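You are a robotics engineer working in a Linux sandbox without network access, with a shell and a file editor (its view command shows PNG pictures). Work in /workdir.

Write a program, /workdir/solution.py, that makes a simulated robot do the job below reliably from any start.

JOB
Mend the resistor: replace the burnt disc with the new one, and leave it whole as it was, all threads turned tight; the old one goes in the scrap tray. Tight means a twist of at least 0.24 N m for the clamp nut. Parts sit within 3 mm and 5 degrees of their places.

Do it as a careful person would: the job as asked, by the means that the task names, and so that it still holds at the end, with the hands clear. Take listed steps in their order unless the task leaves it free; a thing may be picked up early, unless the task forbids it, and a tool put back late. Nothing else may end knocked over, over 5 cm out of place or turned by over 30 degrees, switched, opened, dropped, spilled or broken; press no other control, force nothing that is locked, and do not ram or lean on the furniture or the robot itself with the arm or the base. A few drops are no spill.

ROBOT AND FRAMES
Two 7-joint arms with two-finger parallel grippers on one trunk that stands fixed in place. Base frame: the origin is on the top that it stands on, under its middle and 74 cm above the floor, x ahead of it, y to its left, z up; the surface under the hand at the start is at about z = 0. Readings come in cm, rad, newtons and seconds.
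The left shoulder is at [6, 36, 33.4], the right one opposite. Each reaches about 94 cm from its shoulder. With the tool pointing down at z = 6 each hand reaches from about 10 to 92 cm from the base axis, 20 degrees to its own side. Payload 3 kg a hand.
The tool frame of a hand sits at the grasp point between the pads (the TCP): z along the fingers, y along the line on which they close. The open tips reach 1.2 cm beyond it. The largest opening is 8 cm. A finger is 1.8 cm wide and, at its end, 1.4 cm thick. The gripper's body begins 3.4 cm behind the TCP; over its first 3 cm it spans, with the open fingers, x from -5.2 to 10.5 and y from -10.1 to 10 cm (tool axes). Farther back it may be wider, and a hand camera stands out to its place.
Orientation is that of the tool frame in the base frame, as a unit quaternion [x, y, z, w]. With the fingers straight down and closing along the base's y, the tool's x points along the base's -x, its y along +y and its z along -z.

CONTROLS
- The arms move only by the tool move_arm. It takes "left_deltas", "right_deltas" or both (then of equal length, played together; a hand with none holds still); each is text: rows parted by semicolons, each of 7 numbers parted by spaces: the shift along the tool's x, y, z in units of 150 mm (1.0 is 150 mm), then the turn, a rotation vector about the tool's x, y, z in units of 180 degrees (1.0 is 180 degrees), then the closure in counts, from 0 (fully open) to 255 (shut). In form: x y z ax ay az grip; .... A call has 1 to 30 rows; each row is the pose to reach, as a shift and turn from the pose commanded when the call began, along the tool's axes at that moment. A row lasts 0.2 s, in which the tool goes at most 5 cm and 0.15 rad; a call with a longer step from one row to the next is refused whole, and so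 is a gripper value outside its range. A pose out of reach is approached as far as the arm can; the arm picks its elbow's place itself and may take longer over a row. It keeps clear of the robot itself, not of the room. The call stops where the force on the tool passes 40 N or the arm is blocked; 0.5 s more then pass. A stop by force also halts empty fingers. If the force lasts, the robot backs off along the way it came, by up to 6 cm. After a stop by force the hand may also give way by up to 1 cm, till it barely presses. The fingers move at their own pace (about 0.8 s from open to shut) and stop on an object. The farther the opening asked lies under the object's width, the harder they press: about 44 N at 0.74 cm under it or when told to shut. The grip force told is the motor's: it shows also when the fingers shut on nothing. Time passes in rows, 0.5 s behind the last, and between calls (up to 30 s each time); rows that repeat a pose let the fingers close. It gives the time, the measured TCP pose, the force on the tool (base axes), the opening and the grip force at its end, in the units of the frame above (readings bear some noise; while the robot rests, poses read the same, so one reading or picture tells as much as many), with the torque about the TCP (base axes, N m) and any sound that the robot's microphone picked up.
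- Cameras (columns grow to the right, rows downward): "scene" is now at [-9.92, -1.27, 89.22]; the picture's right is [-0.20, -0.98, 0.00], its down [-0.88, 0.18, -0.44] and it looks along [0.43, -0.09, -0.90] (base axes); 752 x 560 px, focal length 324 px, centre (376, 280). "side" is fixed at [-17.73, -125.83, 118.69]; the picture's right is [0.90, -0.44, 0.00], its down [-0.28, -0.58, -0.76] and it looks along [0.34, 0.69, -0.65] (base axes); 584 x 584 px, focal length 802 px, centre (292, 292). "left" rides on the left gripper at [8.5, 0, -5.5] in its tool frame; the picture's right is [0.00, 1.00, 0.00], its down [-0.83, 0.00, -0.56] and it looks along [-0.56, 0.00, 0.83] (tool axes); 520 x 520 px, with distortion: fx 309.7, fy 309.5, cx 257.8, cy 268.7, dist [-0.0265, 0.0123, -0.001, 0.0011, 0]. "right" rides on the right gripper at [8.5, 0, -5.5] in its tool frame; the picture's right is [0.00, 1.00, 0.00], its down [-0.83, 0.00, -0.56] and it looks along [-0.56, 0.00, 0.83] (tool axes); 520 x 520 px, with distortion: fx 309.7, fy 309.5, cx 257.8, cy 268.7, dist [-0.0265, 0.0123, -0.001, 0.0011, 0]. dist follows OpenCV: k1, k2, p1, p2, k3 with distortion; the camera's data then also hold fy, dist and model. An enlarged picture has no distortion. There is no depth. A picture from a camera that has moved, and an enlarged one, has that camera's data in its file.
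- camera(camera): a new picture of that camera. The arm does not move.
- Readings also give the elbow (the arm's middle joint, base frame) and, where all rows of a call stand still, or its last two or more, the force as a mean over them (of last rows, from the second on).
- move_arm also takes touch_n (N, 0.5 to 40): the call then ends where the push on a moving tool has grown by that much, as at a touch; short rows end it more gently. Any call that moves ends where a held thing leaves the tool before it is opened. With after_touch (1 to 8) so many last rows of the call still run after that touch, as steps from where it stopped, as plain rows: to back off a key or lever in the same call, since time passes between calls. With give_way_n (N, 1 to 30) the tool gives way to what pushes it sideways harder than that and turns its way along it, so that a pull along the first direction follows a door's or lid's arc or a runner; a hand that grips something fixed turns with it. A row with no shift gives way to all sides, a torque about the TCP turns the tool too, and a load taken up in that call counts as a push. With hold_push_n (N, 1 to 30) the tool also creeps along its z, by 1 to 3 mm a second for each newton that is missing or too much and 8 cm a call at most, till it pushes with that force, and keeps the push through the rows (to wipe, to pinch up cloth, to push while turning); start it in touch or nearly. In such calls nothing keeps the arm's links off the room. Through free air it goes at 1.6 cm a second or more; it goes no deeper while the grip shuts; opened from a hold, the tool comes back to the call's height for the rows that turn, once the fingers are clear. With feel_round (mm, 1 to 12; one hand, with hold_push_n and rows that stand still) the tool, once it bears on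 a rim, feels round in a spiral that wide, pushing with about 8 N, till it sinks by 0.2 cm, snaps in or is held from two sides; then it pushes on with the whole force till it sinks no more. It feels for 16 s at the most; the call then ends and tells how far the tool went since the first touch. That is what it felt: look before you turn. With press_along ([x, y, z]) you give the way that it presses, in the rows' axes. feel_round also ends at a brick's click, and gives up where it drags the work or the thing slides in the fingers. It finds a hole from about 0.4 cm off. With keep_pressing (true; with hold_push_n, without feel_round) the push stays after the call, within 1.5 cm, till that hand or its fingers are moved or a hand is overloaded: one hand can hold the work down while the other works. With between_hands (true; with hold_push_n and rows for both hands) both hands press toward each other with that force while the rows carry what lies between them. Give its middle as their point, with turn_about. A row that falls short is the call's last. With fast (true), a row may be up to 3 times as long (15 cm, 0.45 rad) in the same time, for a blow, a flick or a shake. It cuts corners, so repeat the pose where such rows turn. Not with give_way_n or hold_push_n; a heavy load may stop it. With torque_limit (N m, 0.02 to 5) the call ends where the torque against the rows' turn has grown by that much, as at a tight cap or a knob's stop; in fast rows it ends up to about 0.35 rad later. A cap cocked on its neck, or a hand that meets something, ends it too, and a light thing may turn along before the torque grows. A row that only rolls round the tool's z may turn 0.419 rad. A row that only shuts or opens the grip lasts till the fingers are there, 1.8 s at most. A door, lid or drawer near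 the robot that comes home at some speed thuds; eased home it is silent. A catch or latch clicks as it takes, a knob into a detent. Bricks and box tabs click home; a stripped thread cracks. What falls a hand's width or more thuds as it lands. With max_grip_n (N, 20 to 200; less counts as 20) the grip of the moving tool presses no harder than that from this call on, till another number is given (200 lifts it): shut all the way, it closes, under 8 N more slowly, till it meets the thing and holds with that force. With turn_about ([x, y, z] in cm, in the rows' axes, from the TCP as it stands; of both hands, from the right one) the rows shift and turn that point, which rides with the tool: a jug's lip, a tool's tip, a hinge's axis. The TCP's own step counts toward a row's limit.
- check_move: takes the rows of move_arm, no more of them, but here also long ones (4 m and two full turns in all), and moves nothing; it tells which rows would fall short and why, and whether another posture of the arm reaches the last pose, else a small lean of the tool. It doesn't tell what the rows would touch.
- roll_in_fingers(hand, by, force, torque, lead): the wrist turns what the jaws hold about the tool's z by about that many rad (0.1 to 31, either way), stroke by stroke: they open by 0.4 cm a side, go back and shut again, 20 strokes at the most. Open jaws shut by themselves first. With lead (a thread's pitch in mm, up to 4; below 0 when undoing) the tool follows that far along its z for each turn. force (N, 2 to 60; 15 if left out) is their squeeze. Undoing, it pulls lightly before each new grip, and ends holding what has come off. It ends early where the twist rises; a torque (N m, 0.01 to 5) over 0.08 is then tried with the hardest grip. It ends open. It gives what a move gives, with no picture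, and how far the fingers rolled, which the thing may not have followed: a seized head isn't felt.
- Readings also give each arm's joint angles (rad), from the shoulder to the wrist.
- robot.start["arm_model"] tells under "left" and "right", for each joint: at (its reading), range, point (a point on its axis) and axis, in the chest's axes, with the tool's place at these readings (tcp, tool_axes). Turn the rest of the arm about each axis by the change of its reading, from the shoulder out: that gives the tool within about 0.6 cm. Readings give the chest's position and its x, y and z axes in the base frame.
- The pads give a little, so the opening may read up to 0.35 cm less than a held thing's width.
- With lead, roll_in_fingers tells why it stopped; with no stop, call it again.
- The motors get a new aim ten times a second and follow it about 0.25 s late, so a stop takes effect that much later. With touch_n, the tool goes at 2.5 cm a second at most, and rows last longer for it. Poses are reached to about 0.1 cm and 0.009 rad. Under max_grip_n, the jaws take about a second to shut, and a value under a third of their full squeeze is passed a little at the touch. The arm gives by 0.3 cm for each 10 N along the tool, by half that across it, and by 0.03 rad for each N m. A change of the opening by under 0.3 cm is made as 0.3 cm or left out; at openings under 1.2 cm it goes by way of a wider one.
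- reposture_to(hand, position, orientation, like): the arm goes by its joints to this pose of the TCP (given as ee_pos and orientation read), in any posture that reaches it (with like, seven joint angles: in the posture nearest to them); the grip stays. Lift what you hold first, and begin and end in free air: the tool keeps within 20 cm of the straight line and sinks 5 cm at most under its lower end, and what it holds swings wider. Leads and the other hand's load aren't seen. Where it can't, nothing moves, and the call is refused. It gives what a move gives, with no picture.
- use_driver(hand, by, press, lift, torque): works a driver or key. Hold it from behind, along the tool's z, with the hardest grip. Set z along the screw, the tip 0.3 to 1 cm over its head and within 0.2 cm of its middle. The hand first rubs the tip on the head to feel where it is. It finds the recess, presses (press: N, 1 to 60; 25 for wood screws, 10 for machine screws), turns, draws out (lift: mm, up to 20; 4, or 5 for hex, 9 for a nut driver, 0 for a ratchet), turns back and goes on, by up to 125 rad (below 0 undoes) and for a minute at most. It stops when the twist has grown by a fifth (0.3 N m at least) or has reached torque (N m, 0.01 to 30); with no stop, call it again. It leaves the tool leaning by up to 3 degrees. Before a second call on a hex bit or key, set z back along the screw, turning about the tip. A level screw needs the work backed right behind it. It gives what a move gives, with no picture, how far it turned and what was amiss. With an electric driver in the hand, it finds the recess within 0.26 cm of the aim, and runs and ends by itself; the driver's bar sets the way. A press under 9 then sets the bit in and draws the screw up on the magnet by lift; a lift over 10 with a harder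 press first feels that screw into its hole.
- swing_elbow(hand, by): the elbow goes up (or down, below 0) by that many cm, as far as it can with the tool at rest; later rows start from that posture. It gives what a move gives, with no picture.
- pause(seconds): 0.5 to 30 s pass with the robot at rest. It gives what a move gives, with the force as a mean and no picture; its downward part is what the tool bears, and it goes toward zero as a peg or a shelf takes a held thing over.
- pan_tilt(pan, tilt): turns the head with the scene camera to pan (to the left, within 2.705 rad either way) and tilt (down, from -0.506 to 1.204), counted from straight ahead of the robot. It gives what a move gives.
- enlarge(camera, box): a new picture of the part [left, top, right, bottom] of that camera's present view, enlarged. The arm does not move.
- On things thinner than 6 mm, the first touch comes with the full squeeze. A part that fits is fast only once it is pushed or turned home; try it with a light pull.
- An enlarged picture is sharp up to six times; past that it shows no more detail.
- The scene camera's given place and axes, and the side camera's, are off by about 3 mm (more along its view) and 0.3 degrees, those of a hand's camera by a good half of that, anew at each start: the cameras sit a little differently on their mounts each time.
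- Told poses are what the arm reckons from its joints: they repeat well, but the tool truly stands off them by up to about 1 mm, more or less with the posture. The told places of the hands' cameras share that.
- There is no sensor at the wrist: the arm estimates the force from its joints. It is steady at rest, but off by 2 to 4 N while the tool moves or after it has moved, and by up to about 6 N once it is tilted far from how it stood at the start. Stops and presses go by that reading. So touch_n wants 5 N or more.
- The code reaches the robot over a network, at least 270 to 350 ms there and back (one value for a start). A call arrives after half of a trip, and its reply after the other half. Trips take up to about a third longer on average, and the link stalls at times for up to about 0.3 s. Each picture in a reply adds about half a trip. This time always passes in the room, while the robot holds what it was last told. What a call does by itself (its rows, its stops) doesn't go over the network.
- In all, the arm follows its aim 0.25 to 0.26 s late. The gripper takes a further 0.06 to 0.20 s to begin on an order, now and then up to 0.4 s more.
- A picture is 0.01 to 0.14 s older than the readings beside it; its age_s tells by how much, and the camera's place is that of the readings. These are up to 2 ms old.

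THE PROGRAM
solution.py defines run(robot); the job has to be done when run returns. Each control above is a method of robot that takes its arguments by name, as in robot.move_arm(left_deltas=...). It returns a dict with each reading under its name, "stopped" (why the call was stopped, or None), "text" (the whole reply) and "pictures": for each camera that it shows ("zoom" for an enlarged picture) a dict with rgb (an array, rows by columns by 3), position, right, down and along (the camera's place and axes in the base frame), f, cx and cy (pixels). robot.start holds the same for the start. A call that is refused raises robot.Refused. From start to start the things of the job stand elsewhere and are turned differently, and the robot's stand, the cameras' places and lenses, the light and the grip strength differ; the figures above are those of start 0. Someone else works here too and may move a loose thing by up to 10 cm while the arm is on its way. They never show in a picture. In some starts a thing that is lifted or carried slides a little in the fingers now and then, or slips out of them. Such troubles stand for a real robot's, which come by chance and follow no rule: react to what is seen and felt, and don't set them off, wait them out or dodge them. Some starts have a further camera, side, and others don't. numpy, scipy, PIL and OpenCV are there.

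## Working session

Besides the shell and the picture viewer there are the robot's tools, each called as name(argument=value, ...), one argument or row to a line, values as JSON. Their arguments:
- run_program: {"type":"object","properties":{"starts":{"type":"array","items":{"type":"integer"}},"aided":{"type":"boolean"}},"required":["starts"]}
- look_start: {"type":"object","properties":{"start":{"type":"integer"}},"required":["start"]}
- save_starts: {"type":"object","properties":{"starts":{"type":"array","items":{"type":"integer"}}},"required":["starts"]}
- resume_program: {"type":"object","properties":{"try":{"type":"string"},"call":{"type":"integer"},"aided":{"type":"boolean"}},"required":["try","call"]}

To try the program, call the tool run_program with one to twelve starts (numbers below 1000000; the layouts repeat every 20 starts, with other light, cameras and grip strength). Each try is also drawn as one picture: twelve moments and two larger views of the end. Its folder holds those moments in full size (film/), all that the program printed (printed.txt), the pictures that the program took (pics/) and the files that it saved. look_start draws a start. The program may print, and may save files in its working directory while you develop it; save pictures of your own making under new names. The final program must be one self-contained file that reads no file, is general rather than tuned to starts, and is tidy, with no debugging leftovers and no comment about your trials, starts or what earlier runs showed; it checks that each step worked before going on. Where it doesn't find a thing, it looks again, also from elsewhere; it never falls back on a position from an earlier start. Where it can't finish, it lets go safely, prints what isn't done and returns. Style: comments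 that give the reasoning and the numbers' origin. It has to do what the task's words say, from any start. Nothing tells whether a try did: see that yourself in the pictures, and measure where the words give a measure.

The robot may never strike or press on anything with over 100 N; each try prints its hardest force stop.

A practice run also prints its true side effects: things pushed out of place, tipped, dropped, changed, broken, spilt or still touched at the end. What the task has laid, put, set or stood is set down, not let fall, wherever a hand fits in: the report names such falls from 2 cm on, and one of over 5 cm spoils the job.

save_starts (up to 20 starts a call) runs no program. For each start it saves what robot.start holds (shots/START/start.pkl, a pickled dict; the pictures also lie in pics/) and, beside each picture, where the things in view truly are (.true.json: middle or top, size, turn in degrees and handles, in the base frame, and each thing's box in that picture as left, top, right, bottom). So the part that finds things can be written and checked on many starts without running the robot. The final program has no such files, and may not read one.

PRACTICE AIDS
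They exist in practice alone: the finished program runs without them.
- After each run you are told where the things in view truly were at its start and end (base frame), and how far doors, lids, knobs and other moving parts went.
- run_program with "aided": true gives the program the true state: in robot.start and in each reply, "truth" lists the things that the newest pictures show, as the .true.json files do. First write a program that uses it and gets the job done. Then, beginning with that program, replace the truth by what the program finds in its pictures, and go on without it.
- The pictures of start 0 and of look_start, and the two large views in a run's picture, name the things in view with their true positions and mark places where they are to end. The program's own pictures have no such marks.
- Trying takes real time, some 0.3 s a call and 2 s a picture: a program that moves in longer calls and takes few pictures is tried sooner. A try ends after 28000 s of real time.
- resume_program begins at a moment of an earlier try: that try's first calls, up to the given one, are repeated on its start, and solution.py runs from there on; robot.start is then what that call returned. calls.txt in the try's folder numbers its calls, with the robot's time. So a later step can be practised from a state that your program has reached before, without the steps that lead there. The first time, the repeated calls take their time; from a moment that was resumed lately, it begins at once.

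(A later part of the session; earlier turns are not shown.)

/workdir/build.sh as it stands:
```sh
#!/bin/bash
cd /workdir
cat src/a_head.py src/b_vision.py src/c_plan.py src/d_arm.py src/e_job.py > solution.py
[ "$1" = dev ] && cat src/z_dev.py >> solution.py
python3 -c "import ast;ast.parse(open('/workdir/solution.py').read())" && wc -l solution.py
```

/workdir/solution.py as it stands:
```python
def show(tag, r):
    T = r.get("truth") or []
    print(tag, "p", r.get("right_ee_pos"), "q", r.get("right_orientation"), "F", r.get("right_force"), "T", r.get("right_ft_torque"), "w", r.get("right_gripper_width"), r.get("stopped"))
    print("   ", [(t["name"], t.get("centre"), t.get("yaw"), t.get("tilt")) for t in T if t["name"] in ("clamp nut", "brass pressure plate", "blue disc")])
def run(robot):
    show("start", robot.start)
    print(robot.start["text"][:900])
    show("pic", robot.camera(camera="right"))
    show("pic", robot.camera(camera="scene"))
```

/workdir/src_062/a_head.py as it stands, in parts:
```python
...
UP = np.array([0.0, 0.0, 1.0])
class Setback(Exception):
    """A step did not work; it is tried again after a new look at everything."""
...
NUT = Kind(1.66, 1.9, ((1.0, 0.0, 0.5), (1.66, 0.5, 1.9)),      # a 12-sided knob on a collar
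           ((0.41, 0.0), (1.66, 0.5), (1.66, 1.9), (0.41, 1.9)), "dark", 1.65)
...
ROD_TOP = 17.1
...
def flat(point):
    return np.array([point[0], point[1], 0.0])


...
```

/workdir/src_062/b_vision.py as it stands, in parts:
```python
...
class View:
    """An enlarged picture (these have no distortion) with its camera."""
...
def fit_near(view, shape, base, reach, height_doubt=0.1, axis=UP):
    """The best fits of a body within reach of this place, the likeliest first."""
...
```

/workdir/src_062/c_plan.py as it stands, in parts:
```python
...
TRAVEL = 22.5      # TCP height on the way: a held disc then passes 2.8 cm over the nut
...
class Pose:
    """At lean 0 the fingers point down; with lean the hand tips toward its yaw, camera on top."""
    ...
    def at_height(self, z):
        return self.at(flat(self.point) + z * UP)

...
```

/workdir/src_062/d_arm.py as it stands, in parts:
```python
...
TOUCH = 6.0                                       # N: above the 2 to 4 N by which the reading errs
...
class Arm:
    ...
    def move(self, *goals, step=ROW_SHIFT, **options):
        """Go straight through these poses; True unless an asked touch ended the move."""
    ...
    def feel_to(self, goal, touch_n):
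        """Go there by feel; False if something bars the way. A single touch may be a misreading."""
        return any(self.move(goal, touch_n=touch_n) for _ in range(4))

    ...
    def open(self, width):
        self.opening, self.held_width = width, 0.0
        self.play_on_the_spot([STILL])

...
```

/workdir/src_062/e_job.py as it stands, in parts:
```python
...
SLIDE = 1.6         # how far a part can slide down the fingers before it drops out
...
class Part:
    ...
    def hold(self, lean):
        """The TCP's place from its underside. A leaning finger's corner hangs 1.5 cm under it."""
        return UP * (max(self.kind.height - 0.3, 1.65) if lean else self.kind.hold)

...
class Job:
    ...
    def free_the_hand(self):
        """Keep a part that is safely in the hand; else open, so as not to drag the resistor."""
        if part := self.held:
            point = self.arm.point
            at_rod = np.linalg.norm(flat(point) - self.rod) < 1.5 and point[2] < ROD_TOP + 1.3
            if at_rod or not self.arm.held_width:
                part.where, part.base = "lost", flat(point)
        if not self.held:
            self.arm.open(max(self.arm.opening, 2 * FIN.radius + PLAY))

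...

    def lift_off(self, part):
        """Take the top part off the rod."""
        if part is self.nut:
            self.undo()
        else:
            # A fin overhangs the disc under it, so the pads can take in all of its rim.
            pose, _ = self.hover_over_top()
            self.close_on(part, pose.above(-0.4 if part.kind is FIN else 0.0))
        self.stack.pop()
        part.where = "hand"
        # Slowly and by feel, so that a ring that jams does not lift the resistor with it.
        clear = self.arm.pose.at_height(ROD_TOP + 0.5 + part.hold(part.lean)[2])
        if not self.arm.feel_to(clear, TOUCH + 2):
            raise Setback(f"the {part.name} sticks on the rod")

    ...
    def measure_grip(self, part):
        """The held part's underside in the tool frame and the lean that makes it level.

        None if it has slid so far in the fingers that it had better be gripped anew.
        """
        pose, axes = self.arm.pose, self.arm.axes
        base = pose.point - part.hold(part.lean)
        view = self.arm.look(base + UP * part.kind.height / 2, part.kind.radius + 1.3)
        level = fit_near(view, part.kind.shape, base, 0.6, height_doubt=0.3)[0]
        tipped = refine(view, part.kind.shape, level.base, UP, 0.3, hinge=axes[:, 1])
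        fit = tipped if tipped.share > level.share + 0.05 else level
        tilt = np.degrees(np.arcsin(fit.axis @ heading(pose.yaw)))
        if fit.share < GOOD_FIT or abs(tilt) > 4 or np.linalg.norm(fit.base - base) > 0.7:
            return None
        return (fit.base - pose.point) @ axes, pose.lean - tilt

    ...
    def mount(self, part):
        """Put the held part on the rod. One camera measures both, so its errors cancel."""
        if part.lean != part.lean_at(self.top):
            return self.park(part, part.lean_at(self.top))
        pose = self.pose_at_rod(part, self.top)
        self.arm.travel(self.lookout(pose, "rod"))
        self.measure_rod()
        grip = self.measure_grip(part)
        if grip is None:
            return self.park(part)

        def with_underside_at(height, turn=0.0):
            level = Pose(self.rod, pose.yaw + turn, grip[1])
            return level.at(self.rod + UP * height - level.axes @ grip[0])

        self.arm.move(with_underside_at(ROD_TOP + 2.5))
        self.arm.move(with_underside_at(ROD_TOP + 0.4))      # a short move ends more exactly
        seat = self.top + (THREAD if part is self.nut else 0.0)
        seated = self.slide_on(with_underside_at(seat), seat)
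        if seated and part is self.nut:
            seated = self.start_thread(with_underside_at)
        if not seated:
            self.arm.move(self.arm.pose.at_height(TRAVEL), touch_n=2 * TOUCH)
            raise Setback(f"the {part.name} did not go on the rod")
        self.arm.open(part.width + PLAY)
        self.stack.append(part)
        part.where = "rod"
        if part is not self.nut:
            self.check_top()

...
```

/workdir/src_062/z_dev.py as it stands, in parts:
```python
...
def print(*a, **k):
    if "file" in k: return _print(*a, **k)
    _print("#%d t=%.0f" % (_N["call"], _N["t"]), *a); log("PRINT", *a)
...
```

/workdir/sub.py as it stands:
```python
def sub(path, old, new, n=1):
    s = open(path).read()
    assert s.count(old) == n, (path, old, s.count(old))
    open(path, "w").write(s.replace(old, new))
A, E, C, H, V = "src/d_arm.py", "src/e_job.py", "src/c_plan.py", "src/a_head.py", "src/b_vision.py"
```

resume_program(
  try="064_start315",
  call=250,
  aided=true,
)

```text
start 315: the program ran to its end; ended at 462 s after 2 calls; force stops 0; side effects: pulse nut is still touched; picture: runs/066_start315/film.png
truly, at the start (base frame, cm): blue disc middle [31.0, -0.5, 6.1], turned -90.0 degrees; cooling fin middle [31.0, -0.5, 7.9], turned -90.0 degrees; new disc middle [41.3, 26.5, 1.5], turned -1.0 degrees; cooling fin middle [31.0, -0.5, 11.5], turned -90.0 degrees; blue disc middle [31.0, -0.5, 13.3], turned -90.0 degrees; brass pressure plate middle [31.0, -0.5, 15.0], turned -90.0 degrees; clamp nut middle [31.0, -0.5, 16.5], turned -90.0 degrees; burnt disc middle [31.0, -0.5, 9.7], turned -90.0 degrees; pulse scrap top [33.0, -29.5, 0.4], turned -90.0 degrees; leaflet middle [61.9, -7.2, 13.3], turned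 -89.0 degrees; scrap tray middle [33.0, -29.5, 1.5], turned -90.0 degrees; spares dish middle [41.3, 26.5, 0.8], turned -91.0 degrees; resistor foot middle [31.0, -0.5, 8.5], turned -90.0 degrees
truly, at the end (base frame, cm): blue disc middle [31.2, -0.6, 6.1], turned -88.0 degrees; cooling fin middle [31.2, -0.6, 7.9], turned -88.0 degrees; new disc middle [31.1, -0.6, 9.7], turned -1.0 degrees; cooling fin middle [31.2, -0.6, 11.5], turned 114.0 degrees; blue disc middle [31.1, -0.6, 13.3], turned -89.0 degrees; brass pressure plate middle [31.1, -0.6, 15.0], turned -73.0 degrees; clamp nut middle [31.2, -0.6, 17.3], turned -159.0 degrees; burnt disc middle [32.8, -30.6, 1.5], turned -15.0 degrees; pulse scrap top [33.0, -29.5, 0.4], turned -90.0 degrees; resistor foot middle [31.2, -0.6, 8.5], turned -88.0 degrees; leaflet middle [61.9, -7.2, 13.3], turned -89.0 degrees; scrap tray middle [33.0, -29.5, 1.5], turned -90.0 degrees; spares dish middle [41.3, 26.5, 0.8], turned -91.0 degrees
start p [31.17, -0.51, 19.24] q [0.881, 0.473, -0.002, 0.001] F [-0.5, -0.8, 0.6] T [0.24, -0.07, 0.22] w 3.13 stopped in row 1 (right hand): the force on the tool changed by as much as was asked; the commanded pose now lies on the row's line, as far along as the tool got
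    [('blue disc', [31.2, -0.6, 6.1], -88.0, 0), ('blue disc', [31.1, -0.6, 13.3], -89.0, 0), ('brass pressure plate', [31.1, -0.6, 15.0], -73.0, 0), ('clamp nut', [31.2, -0.6, 17.3], -159.0, 0)]
t: 461.3
left_ee_pos: [35.97, 54.04, 43.96]
left_orientation: [0.0, 1.0, 0.0, 0.0]
left_force: [-1.3, -1.2, 0.6]
left_ft_torque: [0.22, -0.12, 0.05]
left_gripper_width: 8.01
left_finger_force: 0.0
left_joint angles: [-0.014, -0.735, -0.391, 2.407, -0.262, 1.435, -0.278]
left_elbow: [-9.6, 38.92, 62.0]
right_ee_pos: [31.17, -0.51, 19.24]
right_orientation: [0.881, 0.473, -0.002, 0.001]
right_force: [-0.5, -0.8, 0.6]
right_ft_torque: [0.24, -0.07, 0.22]
right_gripper_width: 3.13
right_finger_force: 43.5
right_joint angles: [1.447, -0.113, -0.503, 2.594, -0.091, 0.653, -3.107]
right_elbow: [10.39, -32.91, 65.59]
right joints allow a turn about the tool's z of: [5.236, -0.524]
chest position: [0.0, -0.0, 33.4]
chest axes: [[1.0, 0.0, 0.0], [0.0, 1.0, 0.0], [0.0, 0.0, 1.0]]
head pan, tilt: [-0.01, 1.094]
stopped in row 1 (right hand): the force on the tool changed by as much as was asked; the
pic p None q None F None T None w None None
    [('blue disc', [31.2, -0.6, 6.1], -88.0, 0), ('blue disc', [31.1, -0.6, 13.3], -89.0, 0), ('brass pressure plate', [31.1, -0.6, 15.0], -73.0, 0), ('clamp nut', [31.2, -0.6, 17.3], -159.0, 0)]
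pic p None q None F None T None w None None
    [('blue disc', [31.2, -0.6, 6.1], -88.0, 0), ('blue disc', [31.1, -0.6, 13.3], -89.0, 0), ('brass pressure plate', [31.1, -0.6, 15.0], -73.0, 0), ('clamp nut', [31.2, -0.6, 17.3], -159.0, 0)]
```

resume_program(
  try="064_start315",
  call=249,
  aided=true,
)

```text
start 315: the program ran to its end; ended at 461 s after 2 calls; force stops 0; side effects: pulse nut is still touched; picture: runs/067_start315/film.png
truly, at the start (base frame, cm): blue disc middle [31.0, -0.5, 6.1], turned -90.0 degrees; cooling fin middle [31.0, -0.5, 7.9], turned -90.0 degrees; new disc middle [41.3, 26.5, 1.5], turned -1.0 degrees; cooling fin middle [31.0, -0.5, 11.5], turned -90.0 degrees; blue disc middle [31.0, -0.5, 13.3], turned -90.0 degrees; brass pressure plate middle [31.0, -0.5, 15.0], turned -90.0 degrees; clamp nut middle [31.0, -0.5, 16.5], turned -90.0 degrees; burnt disc middle [31.0, -0.5, 9.7], turned -90.0 degrees; pulse scrap top [33.0, -29.5, 0.4], turned -90.0 degrees; leaflet middle [61.9, -7.2, 13.3], turned -89.0 degrees; scrap tray middle [33.0, -29.5, 1.5], turned -90.0 degrees; spares dish middle [41.3, 26.5, 0.8], turned -91.0 degrees; resistor foot middle [31.0, -0.5, 8.5], turned -90.0 degrees
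truly, at the end (base frame, cm): blue disc middle [31.2, -0.6, 6.1], turned -88.0 degrees; cooling fin middle [31.2, -0.6, 7.9], turned -88.0 degrees; new disc middle [31.1, -0.6, 9.7], turned -1.0 degrees; cooling fin middle [31.2, -0.5, 11.5], turned 114.0 degrees; blue disc middle [31.1, -0.5, 13.3], turned -89.0 degrees; brass pressure plate middle [31.2, -0.6, 15.0], turned -73.0 degrees; clamp nut middle [31.1, -0.6, 17.7], turned -159.0 degrees; burnt disc middle [32.8, -30.6, 1.5], turned -15.0 degrees; pulse scrap top [33.0, -29.5, 0.4], turned -90.0 degrees; resistor foot middle [31.2, -0.6, 8.5], turned -88.0 degrees; leaflet middle [61.9, -7.2, 13.3], turned -89.0 degrees; scrap tray middle [33.0, -29.5, 1.5], turned -90.0 degrees; spares dish middle [41.3, 26.5, 0.8], turned -91.0 degrees
start p [31.09, -0.5, 19.54] q [0.881, 0.473, -0.001, 0.002] F [0.8, -0.2, -0.8] T [0.26, -0.05, 0.23] w 3.13 None
    [('blue disc', [31.2, -0.6, 6.1], -88.0, 0), ('blue disc', [31.1, -0.5, 13.3], -89.0, 0), ('brass pressure plate', [31.2, -0.6, 15.0], -73.0, 0), ('clamp nut', [31.1, -0.6, 17.6], -159.0, 1)]
t: 459.9
left_ee_pos: [35.97, 54.03, 43.96]
left_orientation: [0.001, 1.0, 0.0, 0.0]
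left_force: [-1.1, -0.8, 0.5]
left_ft_torque: [0.2, -0.12, 0.06]
left_gripper_width: 8.01
left_finger_force: 0.0
left_joint angles: [-0.014, -0.735, -0.391, 2.407, -0.262, 1.435, -0.278]
left_elbow: [-9.6, 38.92, 62.0]
right_ee_pos: [31.09, -0.5, 19.54]
right_orientation: [0.881, 0.473, -0.001, 0.002]
right_force: [0.8, -0.2, -0.8]
right_ft_torque: [0.26, -0.05, 0.23]
right_gripper_width: 3.13
right_finger_force: 43.5
right_joint angles: [1.45, -0.122, -0.503, 2.594, -0.099, 0.661, -3.098]
right_elbow: [10.29, -33.21, 65.59]
right joints allow a turn about the tool's z of: [5.236, -0.524]
chest position: [0.0, -0.0, 33.4]
chest axes: [[1.0, 0.0, 0.0], [0.0, 1.0, 0.0], [0.0, 0.0, 1.0]]
head pan, tilt: [-0.01, 1.094]
pic p None q None F None T None w None None
    [('blue disc', [31.2, -0.6, 6.1], -88.0, 0), ('blue disc', [31.1, -0.5, 13.3], -89.0, 0), ('brass pressure plate', [31.2, -0.6, 15.0], -73.0, 0), ('clamp nut', [31.1, -0.6, 17.6], -159.0, 1)]
pic p None q None F None T None w None None
    [('blue disc', [31.2, -0.6, 6.1], -88.0, 0), ('blue disc', [31.1, -0.5, 13.3], -89.0, 0), ('brass pressure plate', [31.2, -0.6, 15.0], -73.0, 0), ('clamp nut', [31.1, -0.6, 17.7], -159.0, 1)]
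```

resume_program(
  try="064_start315",
  call=245,
  aided=true,
)

```text
start 315: the program ran to its end; ended at 457 s after 2 calls; force stops 0; side effects: pulse nut is still touched; picture: runs/068_start315/film.png
truly, at the start (base frame, cm): blue disc middle [31.0, -0.5, 6.1], turned -90.0 degrees; cooling fin middle [31.0, -0.5, 7.9], turned -90.0 degrees; new disc middle [41.3, 26.5, 1.5], turned -1.0 degrees; cooling fin middle [31.0, -0.5, 11.5], turned -90.0 degrees; blue disc middle [31.0, -0.5, 13.3], turned -90.0 degrees; brass pressure plate middle [31.0, -0.5, 15.0], turned -90.0 degrees; clamp nut middle [31.0, -0.5, 16.5], turned -90.0 degrees; burnt disc middle [31.0, -0.5, 9.7], turned -90.0 degrees; pulse scrap top [33.0, -29.5, 0.4], turned -90.0 degrees; leaflet middle [61.9, -7.2, 13.3], turned -89.0 degrees; scrap tray middle [33.0, -29.5, 1.5], turned -90.0 degrees; spares dish middle [41.3, 26.5, 0.8], turned -91.0 degrees; resistor foot middle [31.0, -0.5, 8.5], turned -90.0 degrees
truly, at the end (base frame, cm): blue disc middle [31.2, -0.6, 6.1], turned -88.0 degrees; cooling fin middle [31.2, -0.6, 7.9], turned -88.0 degrees; new disc middle [31.1, -0.6, 9.7], turned -1.0 degrees; cooling fin middle [31.2, -0.5, 11.5], turned 114.0 degrees; blue disc middle [31.1, -0.5, 13.3], turned -89.0 degrees; brass pressure plate middle [31.2, -0.6, 15.0], turned -73.0 degrees; clamp nut middle [30.0, -2.3, 20.5], turned -159.0 degrees; burnt disc middle [32.8, -30.6, 1.5], turned -15.0 degrees; pulse scrap top [33.0, -29.5, 0.4], turned -90.0 degrees; resistor foot middle [31.2, -0.6, 8.5], turned -88.0 degrees; leaflet middle [61.9, -7.2, 13.3], turned -89.0 degrees; scrap tray middle [33.0, -29.5, 1.5], turned -90.0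 degrees; spares dish middle [41.3, 26.5, 0.8], turned -91.0 degrees
start p [30.0, -2.2, 22.5] q [0.881, 0.473, -0.002, 0.001] F [0.1, -0.8, -0.9] T [0.19, -0.01, 0.07] w 3.13 None
    [('blue disc', [31.2, -0.6, 6.1], -88.0, 0), ('blue disc', [31.1, -0.5, 13.3], -89.0, 0), ('brass pressure plate', [31.2, -0.6, 15.0], -73.0, 0), ('clamp nut', [30.0, -2.3, 20.5], -159.0, 1)]
t: 455.8
left_ee_pos: [35.97, 54.04, 43.96]
left_orientation: [0.0, 1.0, 0.0, 0.0]
left_force: [-0.1, -1.1, 1.2]
left_ft_torque: [0.21, -0.02, 0.05]
left_gripper_width: 8.01
left_finger_force: 0.0
left_joint angles: [-0.014, -0.735, -0.391, 2.407, -0.262, 1.435, -0.278]
left_elbow: [-9.6, 38.92, 62.0]
right_ee_pos: [30.0, -2.2, 22.5]
right_orientation: [0.881, 0.473, -0.002, 0.001]
right_force: [0.1, -0.8, -0.9]
right_ft_torque: [0.19, -0.01, 0.07]
right_gripper_width: 3.13
right_finger_force: 43.5
right_joint angles: [1.426, -0.26, -0.483, 2.63, -0.176, 0.754, -3.042]
right_elbow: [9.59, -37.61, 65.79]
right joints allow a turn about the tool's z of: [5.236, -1.222]
chest position: [0.0, -0.0, 33.4]
chest axes: [[1.0, 0.0, 0.0], [0.0, 1.0, 0.0], [0.0, 0.0, 1.0]]
head pan, tilt: [-0.01, 1.094]
pic p None q None F None T None w None None
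    [('blue disc', [31.2, -0.6, 6.1], -88.0, 0), ('blue disc', [31.1, -0.5, 13.3], -89.0, 0), ('brass pressure plate', [31.2, -0.6, 15.0], -73.0, 0), ('clamp nut', [30.0, -2.3, 20.5], -159.0, 1)]
pic p None q None F None T None w None None
    [('blue disc', [31.2, -0.6, 6.1], -88.0, 0), ('blue disc', [31.1, -0.5, 13.3], -89.0, 0), ('brass pressure plate', [31.2, -0.6, 15.0], -73.0, 0), ('clamp nut', [30.0, -2.3, 20.5], -159.0, 1)]
```

```bash
cd /workdir && ./build.sh && cat runs/064_start315/pics/288_zoom.json && cat > t_grip.py <<'EOF'
import json, sys, numpy as np
from PIL import Image
import importlib.util
spec = importlib.util.spec_from_file_location("s", "solution.py"); S = importlib.util.module_from_spec(spec); sys.modules["s"] = S; spec.loader.exec_module(S)
np.set_printoptions(precision=2, suppress=True)
def load(p):
    d = json.load(open(p + ".json")); d["rgb"] = np.array(Image.open(p + ".png").convert("RGB")); return d
for n in (288, 310, 332):
    d = load(f"runs/064_start315/pics/{n}_zoom"); v = S.View(d)
    r = np.array(d["right"]); 
    yaw = np.degrees(np.arctan2(-r[0], r[1]))
    tcp = np.array([30.0, -2.2, 22.5]) if n == 288 else None
    pose = S.Pose(np.zeros(3), 2*np.degrees(np.arctan2(-0.881, 0.473)))
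    tcp = np.array(d["position"]) - pose.axes @ [8.5, 0, -5.5]
    print(n, "tcp", tcp)
    base = tcp - S.UP * 1.65
    for dz in (0, 0.4, 0.8, 1.2, 1.6):
        fits = S.fit_near(v, S.NUT.shape, base - S.UP * dz, 0.6, height_doubt=0.3)
        print("  ", dz, [(f.base - base, round(f.share, 2)) for f in fits[:3]])
EOF
python3 t_grip.py
```

```text
1440 solution.py
{"position": [34.72, 5.04, 27.86], "right": [0.8337, -0.5521, 0.0012], "down": [-0.4556, -0.6868, 0.5663], "along": [-0.3118, -0.4727, -0.8242], "f": 851.9, "cx": 258.6, "cy": -61.4, "age_s": 0.053}288 tcp [30.02 -2.04 22.36]
   0 [(array([-0.06, -0.02, -0.44]), np.float64(0.65)), (array([-0.02,  0.1 , -0.33]), np.float64(0.64)), (array([ 0.25,  0.4 , -0.06]), np.float64(0.62))]
   0.4 [(array([-0.06, -0.02, -0.44]), np.float64(0.66)), (array([-0.25, -0.31, -0.67]), np.float64(0.64)), (array([-0.04,  0.06, -0.38]), np.float64(0.64))]
   0.8 [(array([-0.09, -0.02, -1.25]), np.float64(0.96)), (array([-0.11, -0.09, -1.32]), np.float64(0.96)), (array([-0.04,  0.04, -1.19]), np.float64(0.95))]
   1.2 [(array([-0.1 , -0.04, -1.27]), np.float64(0.97)), (array([-0.08, -0.01, -1.24]), np.float64(0.95)), (array([-0.08, -0.01, -1.24]), np.float64(0.95))]
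   1.6 [(array([-0.08, -0.  , -1.23]), np.float64(0.96)), (array([-0.12, -0.1 , -1.33]), np.float64(0.96)), (array([-0.05,  0.03, -1.2 ]), np.float64(0.95))]
310 tcp [30.11 -2.09 22.39]
   0 [(array([0.06, 0.26, 0.06]), np.float64(0.68)), (array([0.01, 0.13, 0.02]), np.float64(0.67)), (array([-0.07, -0.07, -0.08]), np.float64(0.63))]
   0.4 [(array([-0.19, -0.15, -0.63]), np.float64(0.71)), (array([ 0.06,  0.24, -0.24]), np.float64(0.7)), (array([ 0.11,  0.3 , -0.2 ]), np.float64(0.69))]
   0.8 [(array([-0.08,  0.02, -0.92]), np.float64(0.91)), (array([-0.08,  0.02, -0.92]), np.float64(0.91)), (array([-0.14, -0.05, -0.99]), np.float64(0.89))]
   1.2 [(array([-0.1 ,  0.01, -0.93]), np.float64(0.91)), (array([-0.16, -0.07, -1.02]), np.float64(0.88)), (array([-0.16, -0.07, -1.02]), np.float64(0.87))]
   1.6 [(array([-0.24, -0.21, -1.22]), np.float64(0.89)), (array([-0.15, -0.06, -1.  ]), np.float64(0.88)), (array([-0.11, -0.01, -0.96]), np.float64(0.87))]
332 tcp [30.26 -1.87 22.46]
   0 [(array([-0.16, -0.22, -0.23]), np.float64(0.74)), (array([0.1 , 0.24, 0.11]), np.float64(0.73)), (array([-0.07, -0.04, -0.1 ]), np.float64(0.68))]
   0.4 [(array([-0.15, -0.14, -0.94]), np.float64(0.98)), (array([-0.16, -0.18, -0.98]), np.float64(0.97)), (array([-0.11, -0.08, -0.88]), np.float64(0.94))]
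   0.8 [(array([-0.16, -0.17, -0.97]), np.float64(0.98)), (array([-0.13, -0.11, -0.92]), np.float64(0.97)), (array([-0.13, -0.11, -0.92]), np.float64(0.97))]
   1.2 [(array([-0.16, -0.19, -0.99]), np.float64(0.98)), (array([-0.17, -0.19, -0.99]), np.float64(0.97)), (array([-0.13, -0.12, -0.92]), np.float64(0.97))]
   1.6 [(array([-0.13, -0.12, -0.92]), np.float64(0.97)), (array([-0.15, -0.15, -0.95]), np.float64(0.97)), (array([-0.19, -0.23, -1.04]), np.float64(0.93))]
```

```bash
cd /workdir && cat > solution.py <<'EOF'
def show(tag, r):
    T = r.get("truth") or []
    print(tag, "p", r.get("right_ee_pos"), "F", r.get("right_force"), "T", r.get("right_ft_torque"), "w", r.get("right_gripper_width"), (r.get("stopped") or "")[:40],
          [(t["name"][:5], t.get("centre"), t.get("yaw"), t.get("tilt")) for t in T if t["name"] == "clamp nut" or (t["name"] == "blue disc" and t["centre"][2] < 12.5)])
def rows(dz, step):
    n = int(abs(dz) / step) + 1
    return "; ".join("0 0 %.5f 0 0 0 255" % (-dz * (k + 1) / n / 15) for k in range(n))
def run(robot):
    show("start", robot.start)
    z0 = robot.start["right_ee_pos"][2]
    for touch, step in ((8, 4.5), (8, 4.5), (8, 4.5), (7, 0.1), (7, 0.1), (7, 0.1), (12, 4.5)):
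        r = robot.move_arm(right_deltas=rows(1.0, step), touch_n=touch); show("pull %s %s" % (touch, step), r)
    show("pause", r := robot.pause(seconds=1))
    r = robot.move_arm(right_deltas=rows(z0 + 1.2 - r["right_ee_pos"][2], 0.2)); show("forced", r)
    show("pause", robot.pause(seconds=1))
EOF
```

```text
(no output)
```

resume_program(
  try="064_start315",
  call=297,
  aided=true,
)

```text
start 315: the program ran to its end; ended at 641 s after 10 calls; force stops 0; side effects: pulse nut is still touched; picture: runs/069_start315/film.png
truly, at the start (base frame, cm): blue disc middle [31.0, -0.5, 6.1], turned -90.0 degrees; cooling fin middle [31.0, -0.5, 7.9], turned -90.0 degrees; new disc middle [41.3, 26.5, 1.5], turned -1.0 degrees; cooling fin middle [31.0, -0.5, 11.5], turned -90.0 degrees; blue disc middle [31.0, -0.5, 13.3], turned -90.0 degrees; brass pressure plate middle [31.0, -0.5, 15.0], turned -90.0 degrees; clamp nut middle [31.0, -0.5, 16.5], turned -90.0 degrees; burnt disc middle [31.0, -0.5, 9.7], turned -90.0 degrees; pulse scrap top [33.0, -29.5, 0.4], turned -90.0 degrees; leaflet middle [61.9, -7.2, 13.3], turned -89.0 degrees; scrap tray middle [33.0, -29.5, 1.5], turned -90.0 degrees; spares dish middle [41.3, 26.5, 0.8], turned -91.0 degrees; resistor foot middle [31.0, -0.5, 8.5], turned -90.0 degrees
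truly, at the end (base frame, cm): blue disc middle [31.1, -0.7, 6.1], turned -88.0 degrees; cooling fin middle [31.1, -0.7, 7.9], turned -88.0 degrees; new disc middle [31.1, -0.7, 9.7], turned -1.0 degrees; cooling fin middle [31.1, -0.7, 11.5], turned 114.0 degrees; blue disc middle [31.1, -0.6, 13.3], turned -88.0 degrees; brass pressure plate middle [31.1, -0.7, 15.0], turned -72.0 degrees; clamp nut middle [31.4, -0.8, 18.5], turned -160.0 degrees; burnt disc middle [32.8, -30.6, 1.5], turned -15.0 degrees; pulse scrap top [33.0, -29.5, 0.4], turned -90.0 degrees; resistor foot middle [31.1, -0.7, 8.5], turned -88.0 degrees; leaflet middle [61.9, -7.2, 13.3], turned -89.0 degrees; scrap tray middle [33.0, -29.5, 1.5], turned -90.0 degrees; spares dish middle [41.3, 26.5, 0.8], turned -91.0 degrees
start p [31.4, -0.55, 19.33] F [-4.0, 1.5, -0.2] T [-0.17, -0.03, 0.09] w 3.13 stopped in row 2 (right hand): it sank a [('blue ', [31.2, -0.7, 6.2], -88.0, 1), ('clamp', [31.4, -0.6, 17.3], -160.0, 1)]
pull 8 4.5 p [31.35, -0.55, 19.35] F [-4.8, -0.3, -0.1] T [0.1, 0.15, 0.0] w 3.13 stopped in row 1 (right hand): the force [('blue ', [31.2, -0.7, 6.1], -88.0, 0), ('clamp', [31.3, -0.7, 17.4], -160.0, 2)]
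pull 8 4.5 p [31.54, -0.65, 20.36] F [-0.8, -0.4, -0.7] T [0.1, 0.01, -0.16] w 3.13  [('blue ', [31.1, -0.7, 6.1], -88.0, 0), ('clamp', [31.5, -0.8, 18.4], -160.0, 2)]
pull 8 4.5 p [31.51, -0.67, 21.32] F [-1.1, -1.3, -0.1] T [0.16, -0.04, -0.16] w 3.13  [('blue ', [31.1, -0.7, 6.1], -88.0, 0), ('clamp', [31.5, -0.8, 19.4], -160.0, 2)]
pull 7 0.1 p [31.51, -0.71, 22.39] F [-0.3, -0.5, -0.2] T [0.07, -0.08, -0.17] w 3.13  [('blue ', [31.1, -0.7, 6.1], -88.0, 0), ('clamp', [31.4, -0.8, 20.4], -160.0, 2)]
pull 7 0.1 p [31.51, -0.72, 23.29] F [-1.3, -1.0, -0.7] T [0.16, -0.18, -0.29] w 3.13  [('blue ', [31.1, -0.7, 6.1], -88.0, 0), ('clamp', [31.4, -0.8, 21.3], -160.0, 2)]
pull 7 0.1 p [31.49, -0.79, 24.37] F [-1.6, -0.9, -0.9] T [0.03, -0.29, 0.0] w 3.13  [('blue ', [31.1, -0.7, 6.1], -88.0, 0), ('clamp', [31.5, -0.9, 22.4], -160.0, 2)]
pull 12 4.5 p [31.47, -0.85, 25.34] F [-1.4, -1.0, -0.4] T [0.1, -0.14, 0.03] w 3.13  [('blue ', [31.1, -0.7, 6.1], -88.0, 0), ('clamp', [31.4, -1.0, 23.4], -160.0, 2)]
pause p [31.48, -0.84, 25.33] F [-1.3, -1.0, -0.3] T [0.1, -0.09, 0.02] w 3.13  [('blue ', [31.1, -0.7, 6.1], -88.0, 0), ('clamp', [31.4, -1.0, 23.4], -160.0, 2)]
forced p [31.5, -0.67, 20.52] F [0.0, -1.0, -0.9] T [0.26, 0.06, 0.25] w 3.13  [('blue ', [31.1, -0.7, 6.1], -88.0, 0), ('clamp', [31.5, -0.8, 18.5], -160.0, 2)]
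pause p [31.5, -0.66, 20.53] F [0.0, -1.0, -0.9] T [0.26, 0.06, 0.23] w 3.13  [('blue ', [31.1, -0.7, 6.1], -88.0, 0), ('clamp', [31.4, -0.8, 18.5], -160.0, 2)]
```

```bash
cd /workdir && cat > solution.py <<'EOF'
def show(tag, r):
    T = r.get("truth") or []
    print(tag, "p", r.get("right_ee_pos"), "F", r.get("right_force"), "w", r.get("right_gripper_width"), (r.get("stopped") or "")[:30],
          [(t["name"][:5], t.get("centre"), t.get("yaw"), t.get("tilt")) for t in T if (t["name"] == "blue disc" and t["centre"][2] < 12.5)])
def rows(dz, step):
    n = int(abs(dz) / step) + 1
    return "; ".join("0 0 %.5f 0 0 0 255" % (-dz * (k + 1) / n / 15) for k in range(n))
def run(robot):
    show("start", r := robot.start)
    z0 = robot.start["right_ee_pos"][2]
    for touch, step in [(8, 4.5)] * 4 + [(7, 0.1)] * 4 + [(6, 4.5)] * 4 + [(12, 4.5)] * 2:
        r = robot.move_arm(right_deltas=rows(2.0, step), touch_n=touch); show("pull %s %s" % (touch, step), r)
        if r["right_ee_pos"][2] > z0 + 1:
            show("  pause", robot.pause(seconds=1))
            r = robot.move_arm(right_deltas=rows(z0 - r["right_ee_pos"][2], 0.2)); show("  down", r)
    r = robot.move_arm(right_deltas=rows(z0 + 1.0 - r["right_ee_pos"][2], 0.2)); show("forced", r)
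    show("pause", robot.pause(seconds=1))
    r = robot.move_arm(right_deltas=rows(z0 - r["right_ee_pos"][2], 0.2)); show("  down", r)
EOF
```

```text
(no output)
```

resume_program(
  try="064_start315",
  call=17,
  aided=true,
)

```text
start 315: the program ran to its end; ended at 64 s after 17 calls; force stops 0; side effects: pulse nut is still touched; picture: runs/070_start315/film.png
truly, at the start (base frame, cm): blue disc middle [31.0, -0.5, 6.1], turned -90.0 degrees; cooling fin middle [31.0, -0.5, 7.9], turned -90.0 degrees; new disc middle [41.3, 26.5, 1.5], turned -1.0 degrees; cooling fin middle [31.0, -0.5, 11.5], turned -90.0 degrees; blue disc middle [31.0, -0.5, 13.3], turned -90.0 degrees; brass pressure plate middle [31.0, -0.5, 15.0], turned -90.0 degrees; clamp nut middle [31.0, -0.5, 16.5], turned -90.0 degrees; burnt disc middle [31.0, -0.5, 9.7], turned -90.0 degrees; pulse scrap top [33.0, -29.5, 0.4], turned -90.0 degrees; leaflet middle [61.9, -7.2, 13.3], turned -89.0 degrees; scrap tray middle [33.0, -29.5, 1.5], turned -90.0 degrees; spares dish middle [41.3, 26.5, 0.8], turned -91.0 degrees; resistor foot middle [31.0, -0.5, 8.5], turned -90.0 degrees
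truly, at the end (base frame, cm): blue disc middle [31.0, -0.6, 6.2], turned -89.0 degrees; cooling fin middle [31.0, -0.6, 8.0], turned -89.0 degrees; new disc middle [41.3, 26.5, 1.5], turned -1.0 degrees; cooling fin middle [31.0, -0.6, 11.6], turned -89.0 degrees; blue disc middle [31.0, -0.6, 13.4], turned -89.0 degrees; brass pressure plate middle [31.0, -0.6, 15.1], turned -89.0 degrees; clamp nut middle [31.0, -0.6, 16.7], turned -87.0 degrees; burnt disc middle [31.0, -0.6, 9.8], turned -89.0 degrees; pulse scrap top [33.0, -29.5, 0.4], turned -90.0 degrees; resistor foot middle [31.0, -0.6, 8.7], turned -89.0 degrees; leaflet middle [61.9, -7.2, 13.3], turned -89.0 degrees; scrap tray middle [33.0, -29.5, 1.5], turned -90.0 degrees; spares dish middle [41.3, 26.5, 0.8], turned -91.0 degrees
start p [30.95, -0.44, 17.33] F [1.6, 2.5, -1.1] w 3.2  [('blue ', [31.0, -0.5, 6.1], -90.0, 0)]
pull 8 4.5 p [30.82, -0.52, 17.36] F [-3.7, 2.7, -0.3] w 3.2 stopped in row 1 (right hand): [('blue ', [30.9, -0.6, 6.1], -89.0, 0)]
pull 8 4.5 p [30.82, -0.6, 17.35] F [-4.2, -6.4, 0.9] w 3.2 stopped in row 1 (right hand): [('blue ', [30.9, -0.7, 6.1], -89.0, 0)]
pull 8 4.5 p [30.95, -0.6, 17.33] F [1.7, -0.4, 0.1] w 3.18 stopped in row 1 (right hand): [('blue ', [31.0, -0.7, 6.1], -89.0, 0)]
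pull 8 4.5 p [30.92, -0.61, 17.33] F [-3.6, -3.0, -0.7] w 3.18 stopped in row 1 (right hand): [('blue ', [31.0, -0.7, 6.1], -89.0, 0)]
pull 7 0.1 p [30.92, -0.61, 17.33] F [-1.4, -1.4, -1.5] w 3.18 stopped in row 4 (right hand): [('blue ', [31.0, -0.7, 6.1], -89.0, 0)]
pull 7 0.1 p [30.92, -0.61, 17.33] F [-1.5, -2.0, -0.9] w 3.18 stopped in row 4 (right hand): [('blue ', [31.0, -0.7, 6.1], -89.0, 0)]
pull 7 0.1 p [30.92, -0.61, 17.33] F [-1.9, -2.1, -0.9] w 3.18 stopped in row 4 (right hand): [('blue ', [31.0, -0.7, 6.1], -89.0, 0)]
pull 7 0.1 p [30.92, -0.61, 17.33] F [-1.8, -0.7, -1.5] w 3.18 stopped in row 3 (right hand): [('blue ', [31.0, -0.7, 6.1], -89.0, 0)]
pull 6 4.5 p [30.92, -0.61, 17.33] F [-1.2, -1.1, -1.3] w 3.18 stopped in row 1 (right hand): [('blue ', [31.0, -0.7, 6.1], -89.0, 0)]
pull 6 4.5 p [30.92, -0.61, 17.33] F [-2.0, -1.1, -1.0] w 3.18 stopped in row 1 (right hand): [('blue ', [31.0, -0.7, 6.1], -89.0, 0)]
pull 6 4.5 p [30.92, -0.61, 17.33] F [-1.4, -1.2, -1.4] w 3.18 stopped in row 1 (right hand): [('blue ', [31.0, -0.7, 6.1], -89.0, 0)]
pull 6 4.5 p [30.92, -0.61, 17.33] F [-3.2, -3.4, 1.7] w 3.18 stopped in row 1 (right hand): [('blue ', [31.0, -0.7, 6.1], -89.0, 0)]
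pull 12 4.5 p [30.88, -0.61, 17.29] F [-5.2, -5.6, 0.2] w 3.18 stopped in row 1 (right hand): [('blue ', [30.9, -0.7, 6.1], -89.0, 0)]
pull 12 4.5 p [30.92, -0.5, 17.23] F [-1.8, 0.9, 0.5] w 3.18 stopped in row 1 (right hand): [('blue ', [31.0, -0.6, 6.1], -89.0, 0)]
forced p [30.91, -0.53, 18.41] F [-0.7, -0.2, -16.1] w 3.18  [('blue ', [31.0, -0.6, 7.3], -89.0, 0)]
pause p [30.91, -0.51, 18.41] F [-0.7, -0.2, -16.1] w 3.18  [('blue ', [31.0, -0.6, 7.3], -89.0, 0)]
  down p [30.9, -0.55, 17.39] F [-0.7, -0.1, -15.7] w 3.18  [('blue ', [31.0, -0.6, 6.2], -89.0, 0)]
```

```bash
cd /workdir && python3 - <<'EOF'
from sub import *
sub(E, '''        if part := self.held:
            point = self.arm.point
            at_rod = np.linalg.norm(flat(point) - self.rod) < 1.5 and point[2] < ROD_TOP + 1.3
            if at_rod or not self.arm.held_width:
                part.where, part.base = "lost", flat(point)
        if not self.held:
''', '''        if part := self.held:
            at_rod = np.linalg.norm(flat(self.arm.point) - self.rod) < 1.5
            if not self.arm.held_width or (at_rod and not self.draw_off(part)):
                part.where, part.base = "lost", flat(self.arm.point)
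        if not self.held:
''')
sub(E, '''    def lift_off(self, part):
        """Take the top part off the rod."""
''', '''    def draw_off(self, part):
        """Lift the held part clear of the rod, even if it has slid in the fingers; False if it jams.

        The pull stays at half of the resistor's weight (16 N), so that it is not lifted along.
        """
        clear = max(self.arm.point[2], ROD_TOP + SLIDE + part.hold(part.lean)[2])
        return self.arm.feel_to(self.arm.pose.at_height(clear), TOUCH + 2)

    def lift_off(self, part):
        """Take the top part off the rod."""
''')
sub(E, '''        # Slowly and by feel, so that a ring that jams does not lift the resistor with it.
        clear = self.arm.pose.at_height(ROD_TOP + 0.5 + part.hold(part.lean)[2])
        if not self.arm.feel_to(clear, TOUCH + 2):
''', '''        if not self.draw_off(part):
''')
sub(E, '''            self.arm.move(self.arm.pose.at_height(TRAVEL), touch_n=2 * TOUCH)
            raise Setback(f"the {part.name} did not go on the rod")''', '''            raise Setback(f"the {part.name} did not go on the rod")''')
sub(E, '''        level = fit_near(view, part.kind.shape, base, 0.6, height_doubt=0.3)[0]
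''', '''        # From too high a guess the outline catches on the wrong edges, so lower ones are tried too.
        level = max((fit_near(view, part.kind.shape, base - slid * UP, 0.6, height_doubt=0.3)[0]
                     for slid in np.arange(0, SLIDE, 0.6)), key=lambda fit: fit.share)
''')
EOF
./build.sh; awk 'length>100' solution.py
cat > t_grip2.py <<'EOF'
import json, sys, glob, os, numpy as np
from PIL import Image
import importlib.util
from multiprocessing import Pool
spec = importlib.util.spec_from_file_location("s", "solution.py"); S = importlib.util.module_from_spec(spec); sys.modules["s"] = S; spec.loader.exec_module(S)
np.set_printoptions(precision=2, suppress=True)
def load(p):
    d = json.load(open(p + ".json")); d["rgb"] = np.array(Image.open(p + ".png").convert("RGB")); return d
def one(p):
    run = os.path.dirname(p)
    d0 = json.load(open(run + "/000_right.json")); A0 = np.diag([-1., 1, -1])
    C0 = np.array([d0["right"], d0["down"], d0["along"]]).T
    d = load(p); C = np.array([d["right"], d["down"], d["along"]]).T
    axes = C @ C0.T @ A0
    tcp = np.array(d["position"]) - axes @ [8.5, 0, -5.5]
    if abs(tcp[2] - 22.5) > 0.8: return None
    lean = np.degrees(np.arccos(-axes[2, 2])); lean = lean if lean > 10 else 0
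    v = S.View(d); out = []
    for name in (("DISC", "FIN") if lean else ("NUT", "PLATE", "DISC")):
        part = S.Part(name, getattr(S, name)); base = tcp - part.hold(lean); base[2] += 22.5 - tcp[2]
        fits = [S.fit_near(v, part.kind.shape, base - dz * S.UP, 0.6, height_doubt=0.3)[0] for dz in (0, 0.6, 1.2)]
        out.append((max(f.share for f in fits), name, [(f.base - base, round(float(f.share), 2)) for f in fits]))
    return p, max(out, key=lambda o: o[0])
if __name__ == "__main__":
    ps = []
    for run in sorted(glob.glob("runs/06[34]_*")):
        ns = sorted(int(os.path.basename(f)[:3]) for f in glob.glob(run + "/pics/*_zoom.png"))
        ps += [f"{run}/pics/{n:03d}_zoom" for n in ns if n - 1 in ns]
    with Pool(os.cpu_count()) as pool:
        for r in pool.imap(one, ps):
            if r:
                p, (_, name, fits) = r
                best = max(fits, key=lambda f: f[1]); diff = np.linalg.norm(best[0] - fits[0][0])
                print(p[5:], name, "old", fits[0], "new", best, "DIFF %.2f" % diff if diff > 0.08 else "")
EOF
nproc; time python3 t_grip2.py > tmp/grip2.txt; wc -l tmp/grip2.txt; grep DIFF tmp/grip2.txt | sed 's/array//g'; echo; sed 's/array//g' tmp/grip2.txt | head -20
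```

```text
1446 solution.py
        """Lift the held part clear of the rod, even if it has slid in the fingers; False if it jams.
2
100 tmp/grip2.txt
064_start314/pics/196_zoom DISC old (([ 0.02, -0.03,  0.39]), 0.97) new (([ 0.05, -0.02,  0.27]), 0.98) DIFF 0.12
064_start315/pics/288_zoom NUT old (([-0.23, -0.25, -0.3 ]), 0.58) new (([-0.08, -0.01, -1.4 ]), 0.96) DIFF 1.14
064_start315/pics/310_zoom NUT old (([ 0.07,  0.23, -0.38]), 0.71) new (([-0.06,  0.03, -1.04]), 0.91) DIFF 0.70
064_start315/pics/332_zoom NUT old (([-0.18, -0.21, -0.28]), 0.74) new (([-0.18, -0.18, -1.03]), 0.98) DIFF 0.75
064_start318/pics/197_zoom DISC old (([ 0.03, -0.11, -0.57]), 0.94) new (([ 0.01, -0.12, -0.48]), 0.99) DIFF 0.09

063_start300/pics/200_zoom DISC old (([ 0.08, -0.12,  0.1 ]), 0.99) new (([ 0.08, -0.12,  0.1 ]), 0.99) 
063_start300/pics/217_zoom FIN old (([0.04, 0.16, 0.07]), 0.98) new (([0.04, 0.16, 0.07]), 0.98) 
063_start300/pics/236_zoom DISC old (([0.11, 0.09, 0.02]), 0.91) new (([0.11, 0.09, 0.02]), 0.91) 
063_start300/pics/254_zoom PLATE old (([-0.04, -0.13,  0.03]), 0.99) new (([-0.04, -0.13,  0.03]), 0.99) 
063_start300/pics/272_zoom NUT old (([-0.16, -0.  ,  0.12]), 0.99) new (([-0.16, -0.  ,  0.12]), 0.99) 
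063_start301/pics/197_zoom DISC old (([-0.07, -0.07,  0.19]), 0.96) new (([-0.07, -0.07,  0.19]), 0.96) 
063_start301/pics/215_zoom FIN old (([-0.08, -0.07,  0.16]), 0.99) new (([-0.08, -0.07,  0.16]), 0.99) 
063_start301/pics/232_zoom DISC old (([-0.25, -0.07,  0.1 ]), 0.99) new (([-0.23, -0.07,  0.09]), 1.0) 
063_start301/pics/249_zoom PLATE old (([-0.11, -0.07,  0.11]), 0.99) new (([-0.11, -0.07,  0.11]), 0.99) 
063_start301/pics/266_zoom NUT old (([0.11, 0.2 , 0.2 ]), 0.96) new (([0.11, 0.2 , 0.2 ]), 0.96) 
063_start302/pics/201_zoom DISC old (([-0.05, -0.06, -0.1 ]), 0.99) new (([-0.05, -0.06, -0.1 ]), 0.99) 
063_start302/pics/220_zoom FIN old (([ 0.07,  0.04, -0.01]), 1.0) new (([ 0.07,  0.04, -0.01]), 1.0) 
063_start302/pics/258_zoom DISC old (([ 0.01, -0.08, -0.22]), 0.97) new (([ 0.01, -0.08, -0.22]), 0.97) 
063_start302/pics/275_zoom PLATE old (([-0.03, -0.07, -0.12]), 0.92) new (([-0.03, -0.07, -0.12]), 0.92) 
063_start302/pics/293_zoom NUT old (([-0.07,  0.02, -0.09]), 0.96) new (([-0.07,  0.02, -0.09]), 0.96) 
063_start303/pics/207_zoom DISC old (([ 0.03, -0.03, -0.38]), 0.94) new (([ 0.03, -0.03, -0.46]), 0.96) 
063_start303/pics/224_zoom FIN old (([ 0.03,  0.03, -0.58]), 0.98) new (([ 0.03,  0.03, -0.58]), 0.98) 
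063_start303/pics/241_zoom DISC old (([ 0.02,  0.33, -0.5 ]), 0.98) new (([ 0.02,  0.33, -0.5 ]), 0.98) 
063_start303/pics/260_zoom PLATE old (([ 0.27, -0.29, -0.43]), 0.99) new (([ 0.27, -0.29, -0.43]), 0.99) 
063_start303/pics/278_zoom NUT old (([-0.17, -0.14, -0.39]), 0.99) new (([-0.17, -0.14, -0.39]), 0.99) /workdir/t_grip2.py:17: RuntimeWarning: invalid value encountered in arccos
  lean = np.degrees(np.arccos(-axes[2, 2])); lean = lean if lean > 10 else 0
/workdir/t_grip2.py:17: RuntimeWarning: invalid value encountered in arccos
  lean = np.degrees(np.arccos(-axes[2, 2])); lean = lean if lean > 10 else 0

real	0m28.566s
user	0m51.416s
sys	0m1.538s
```

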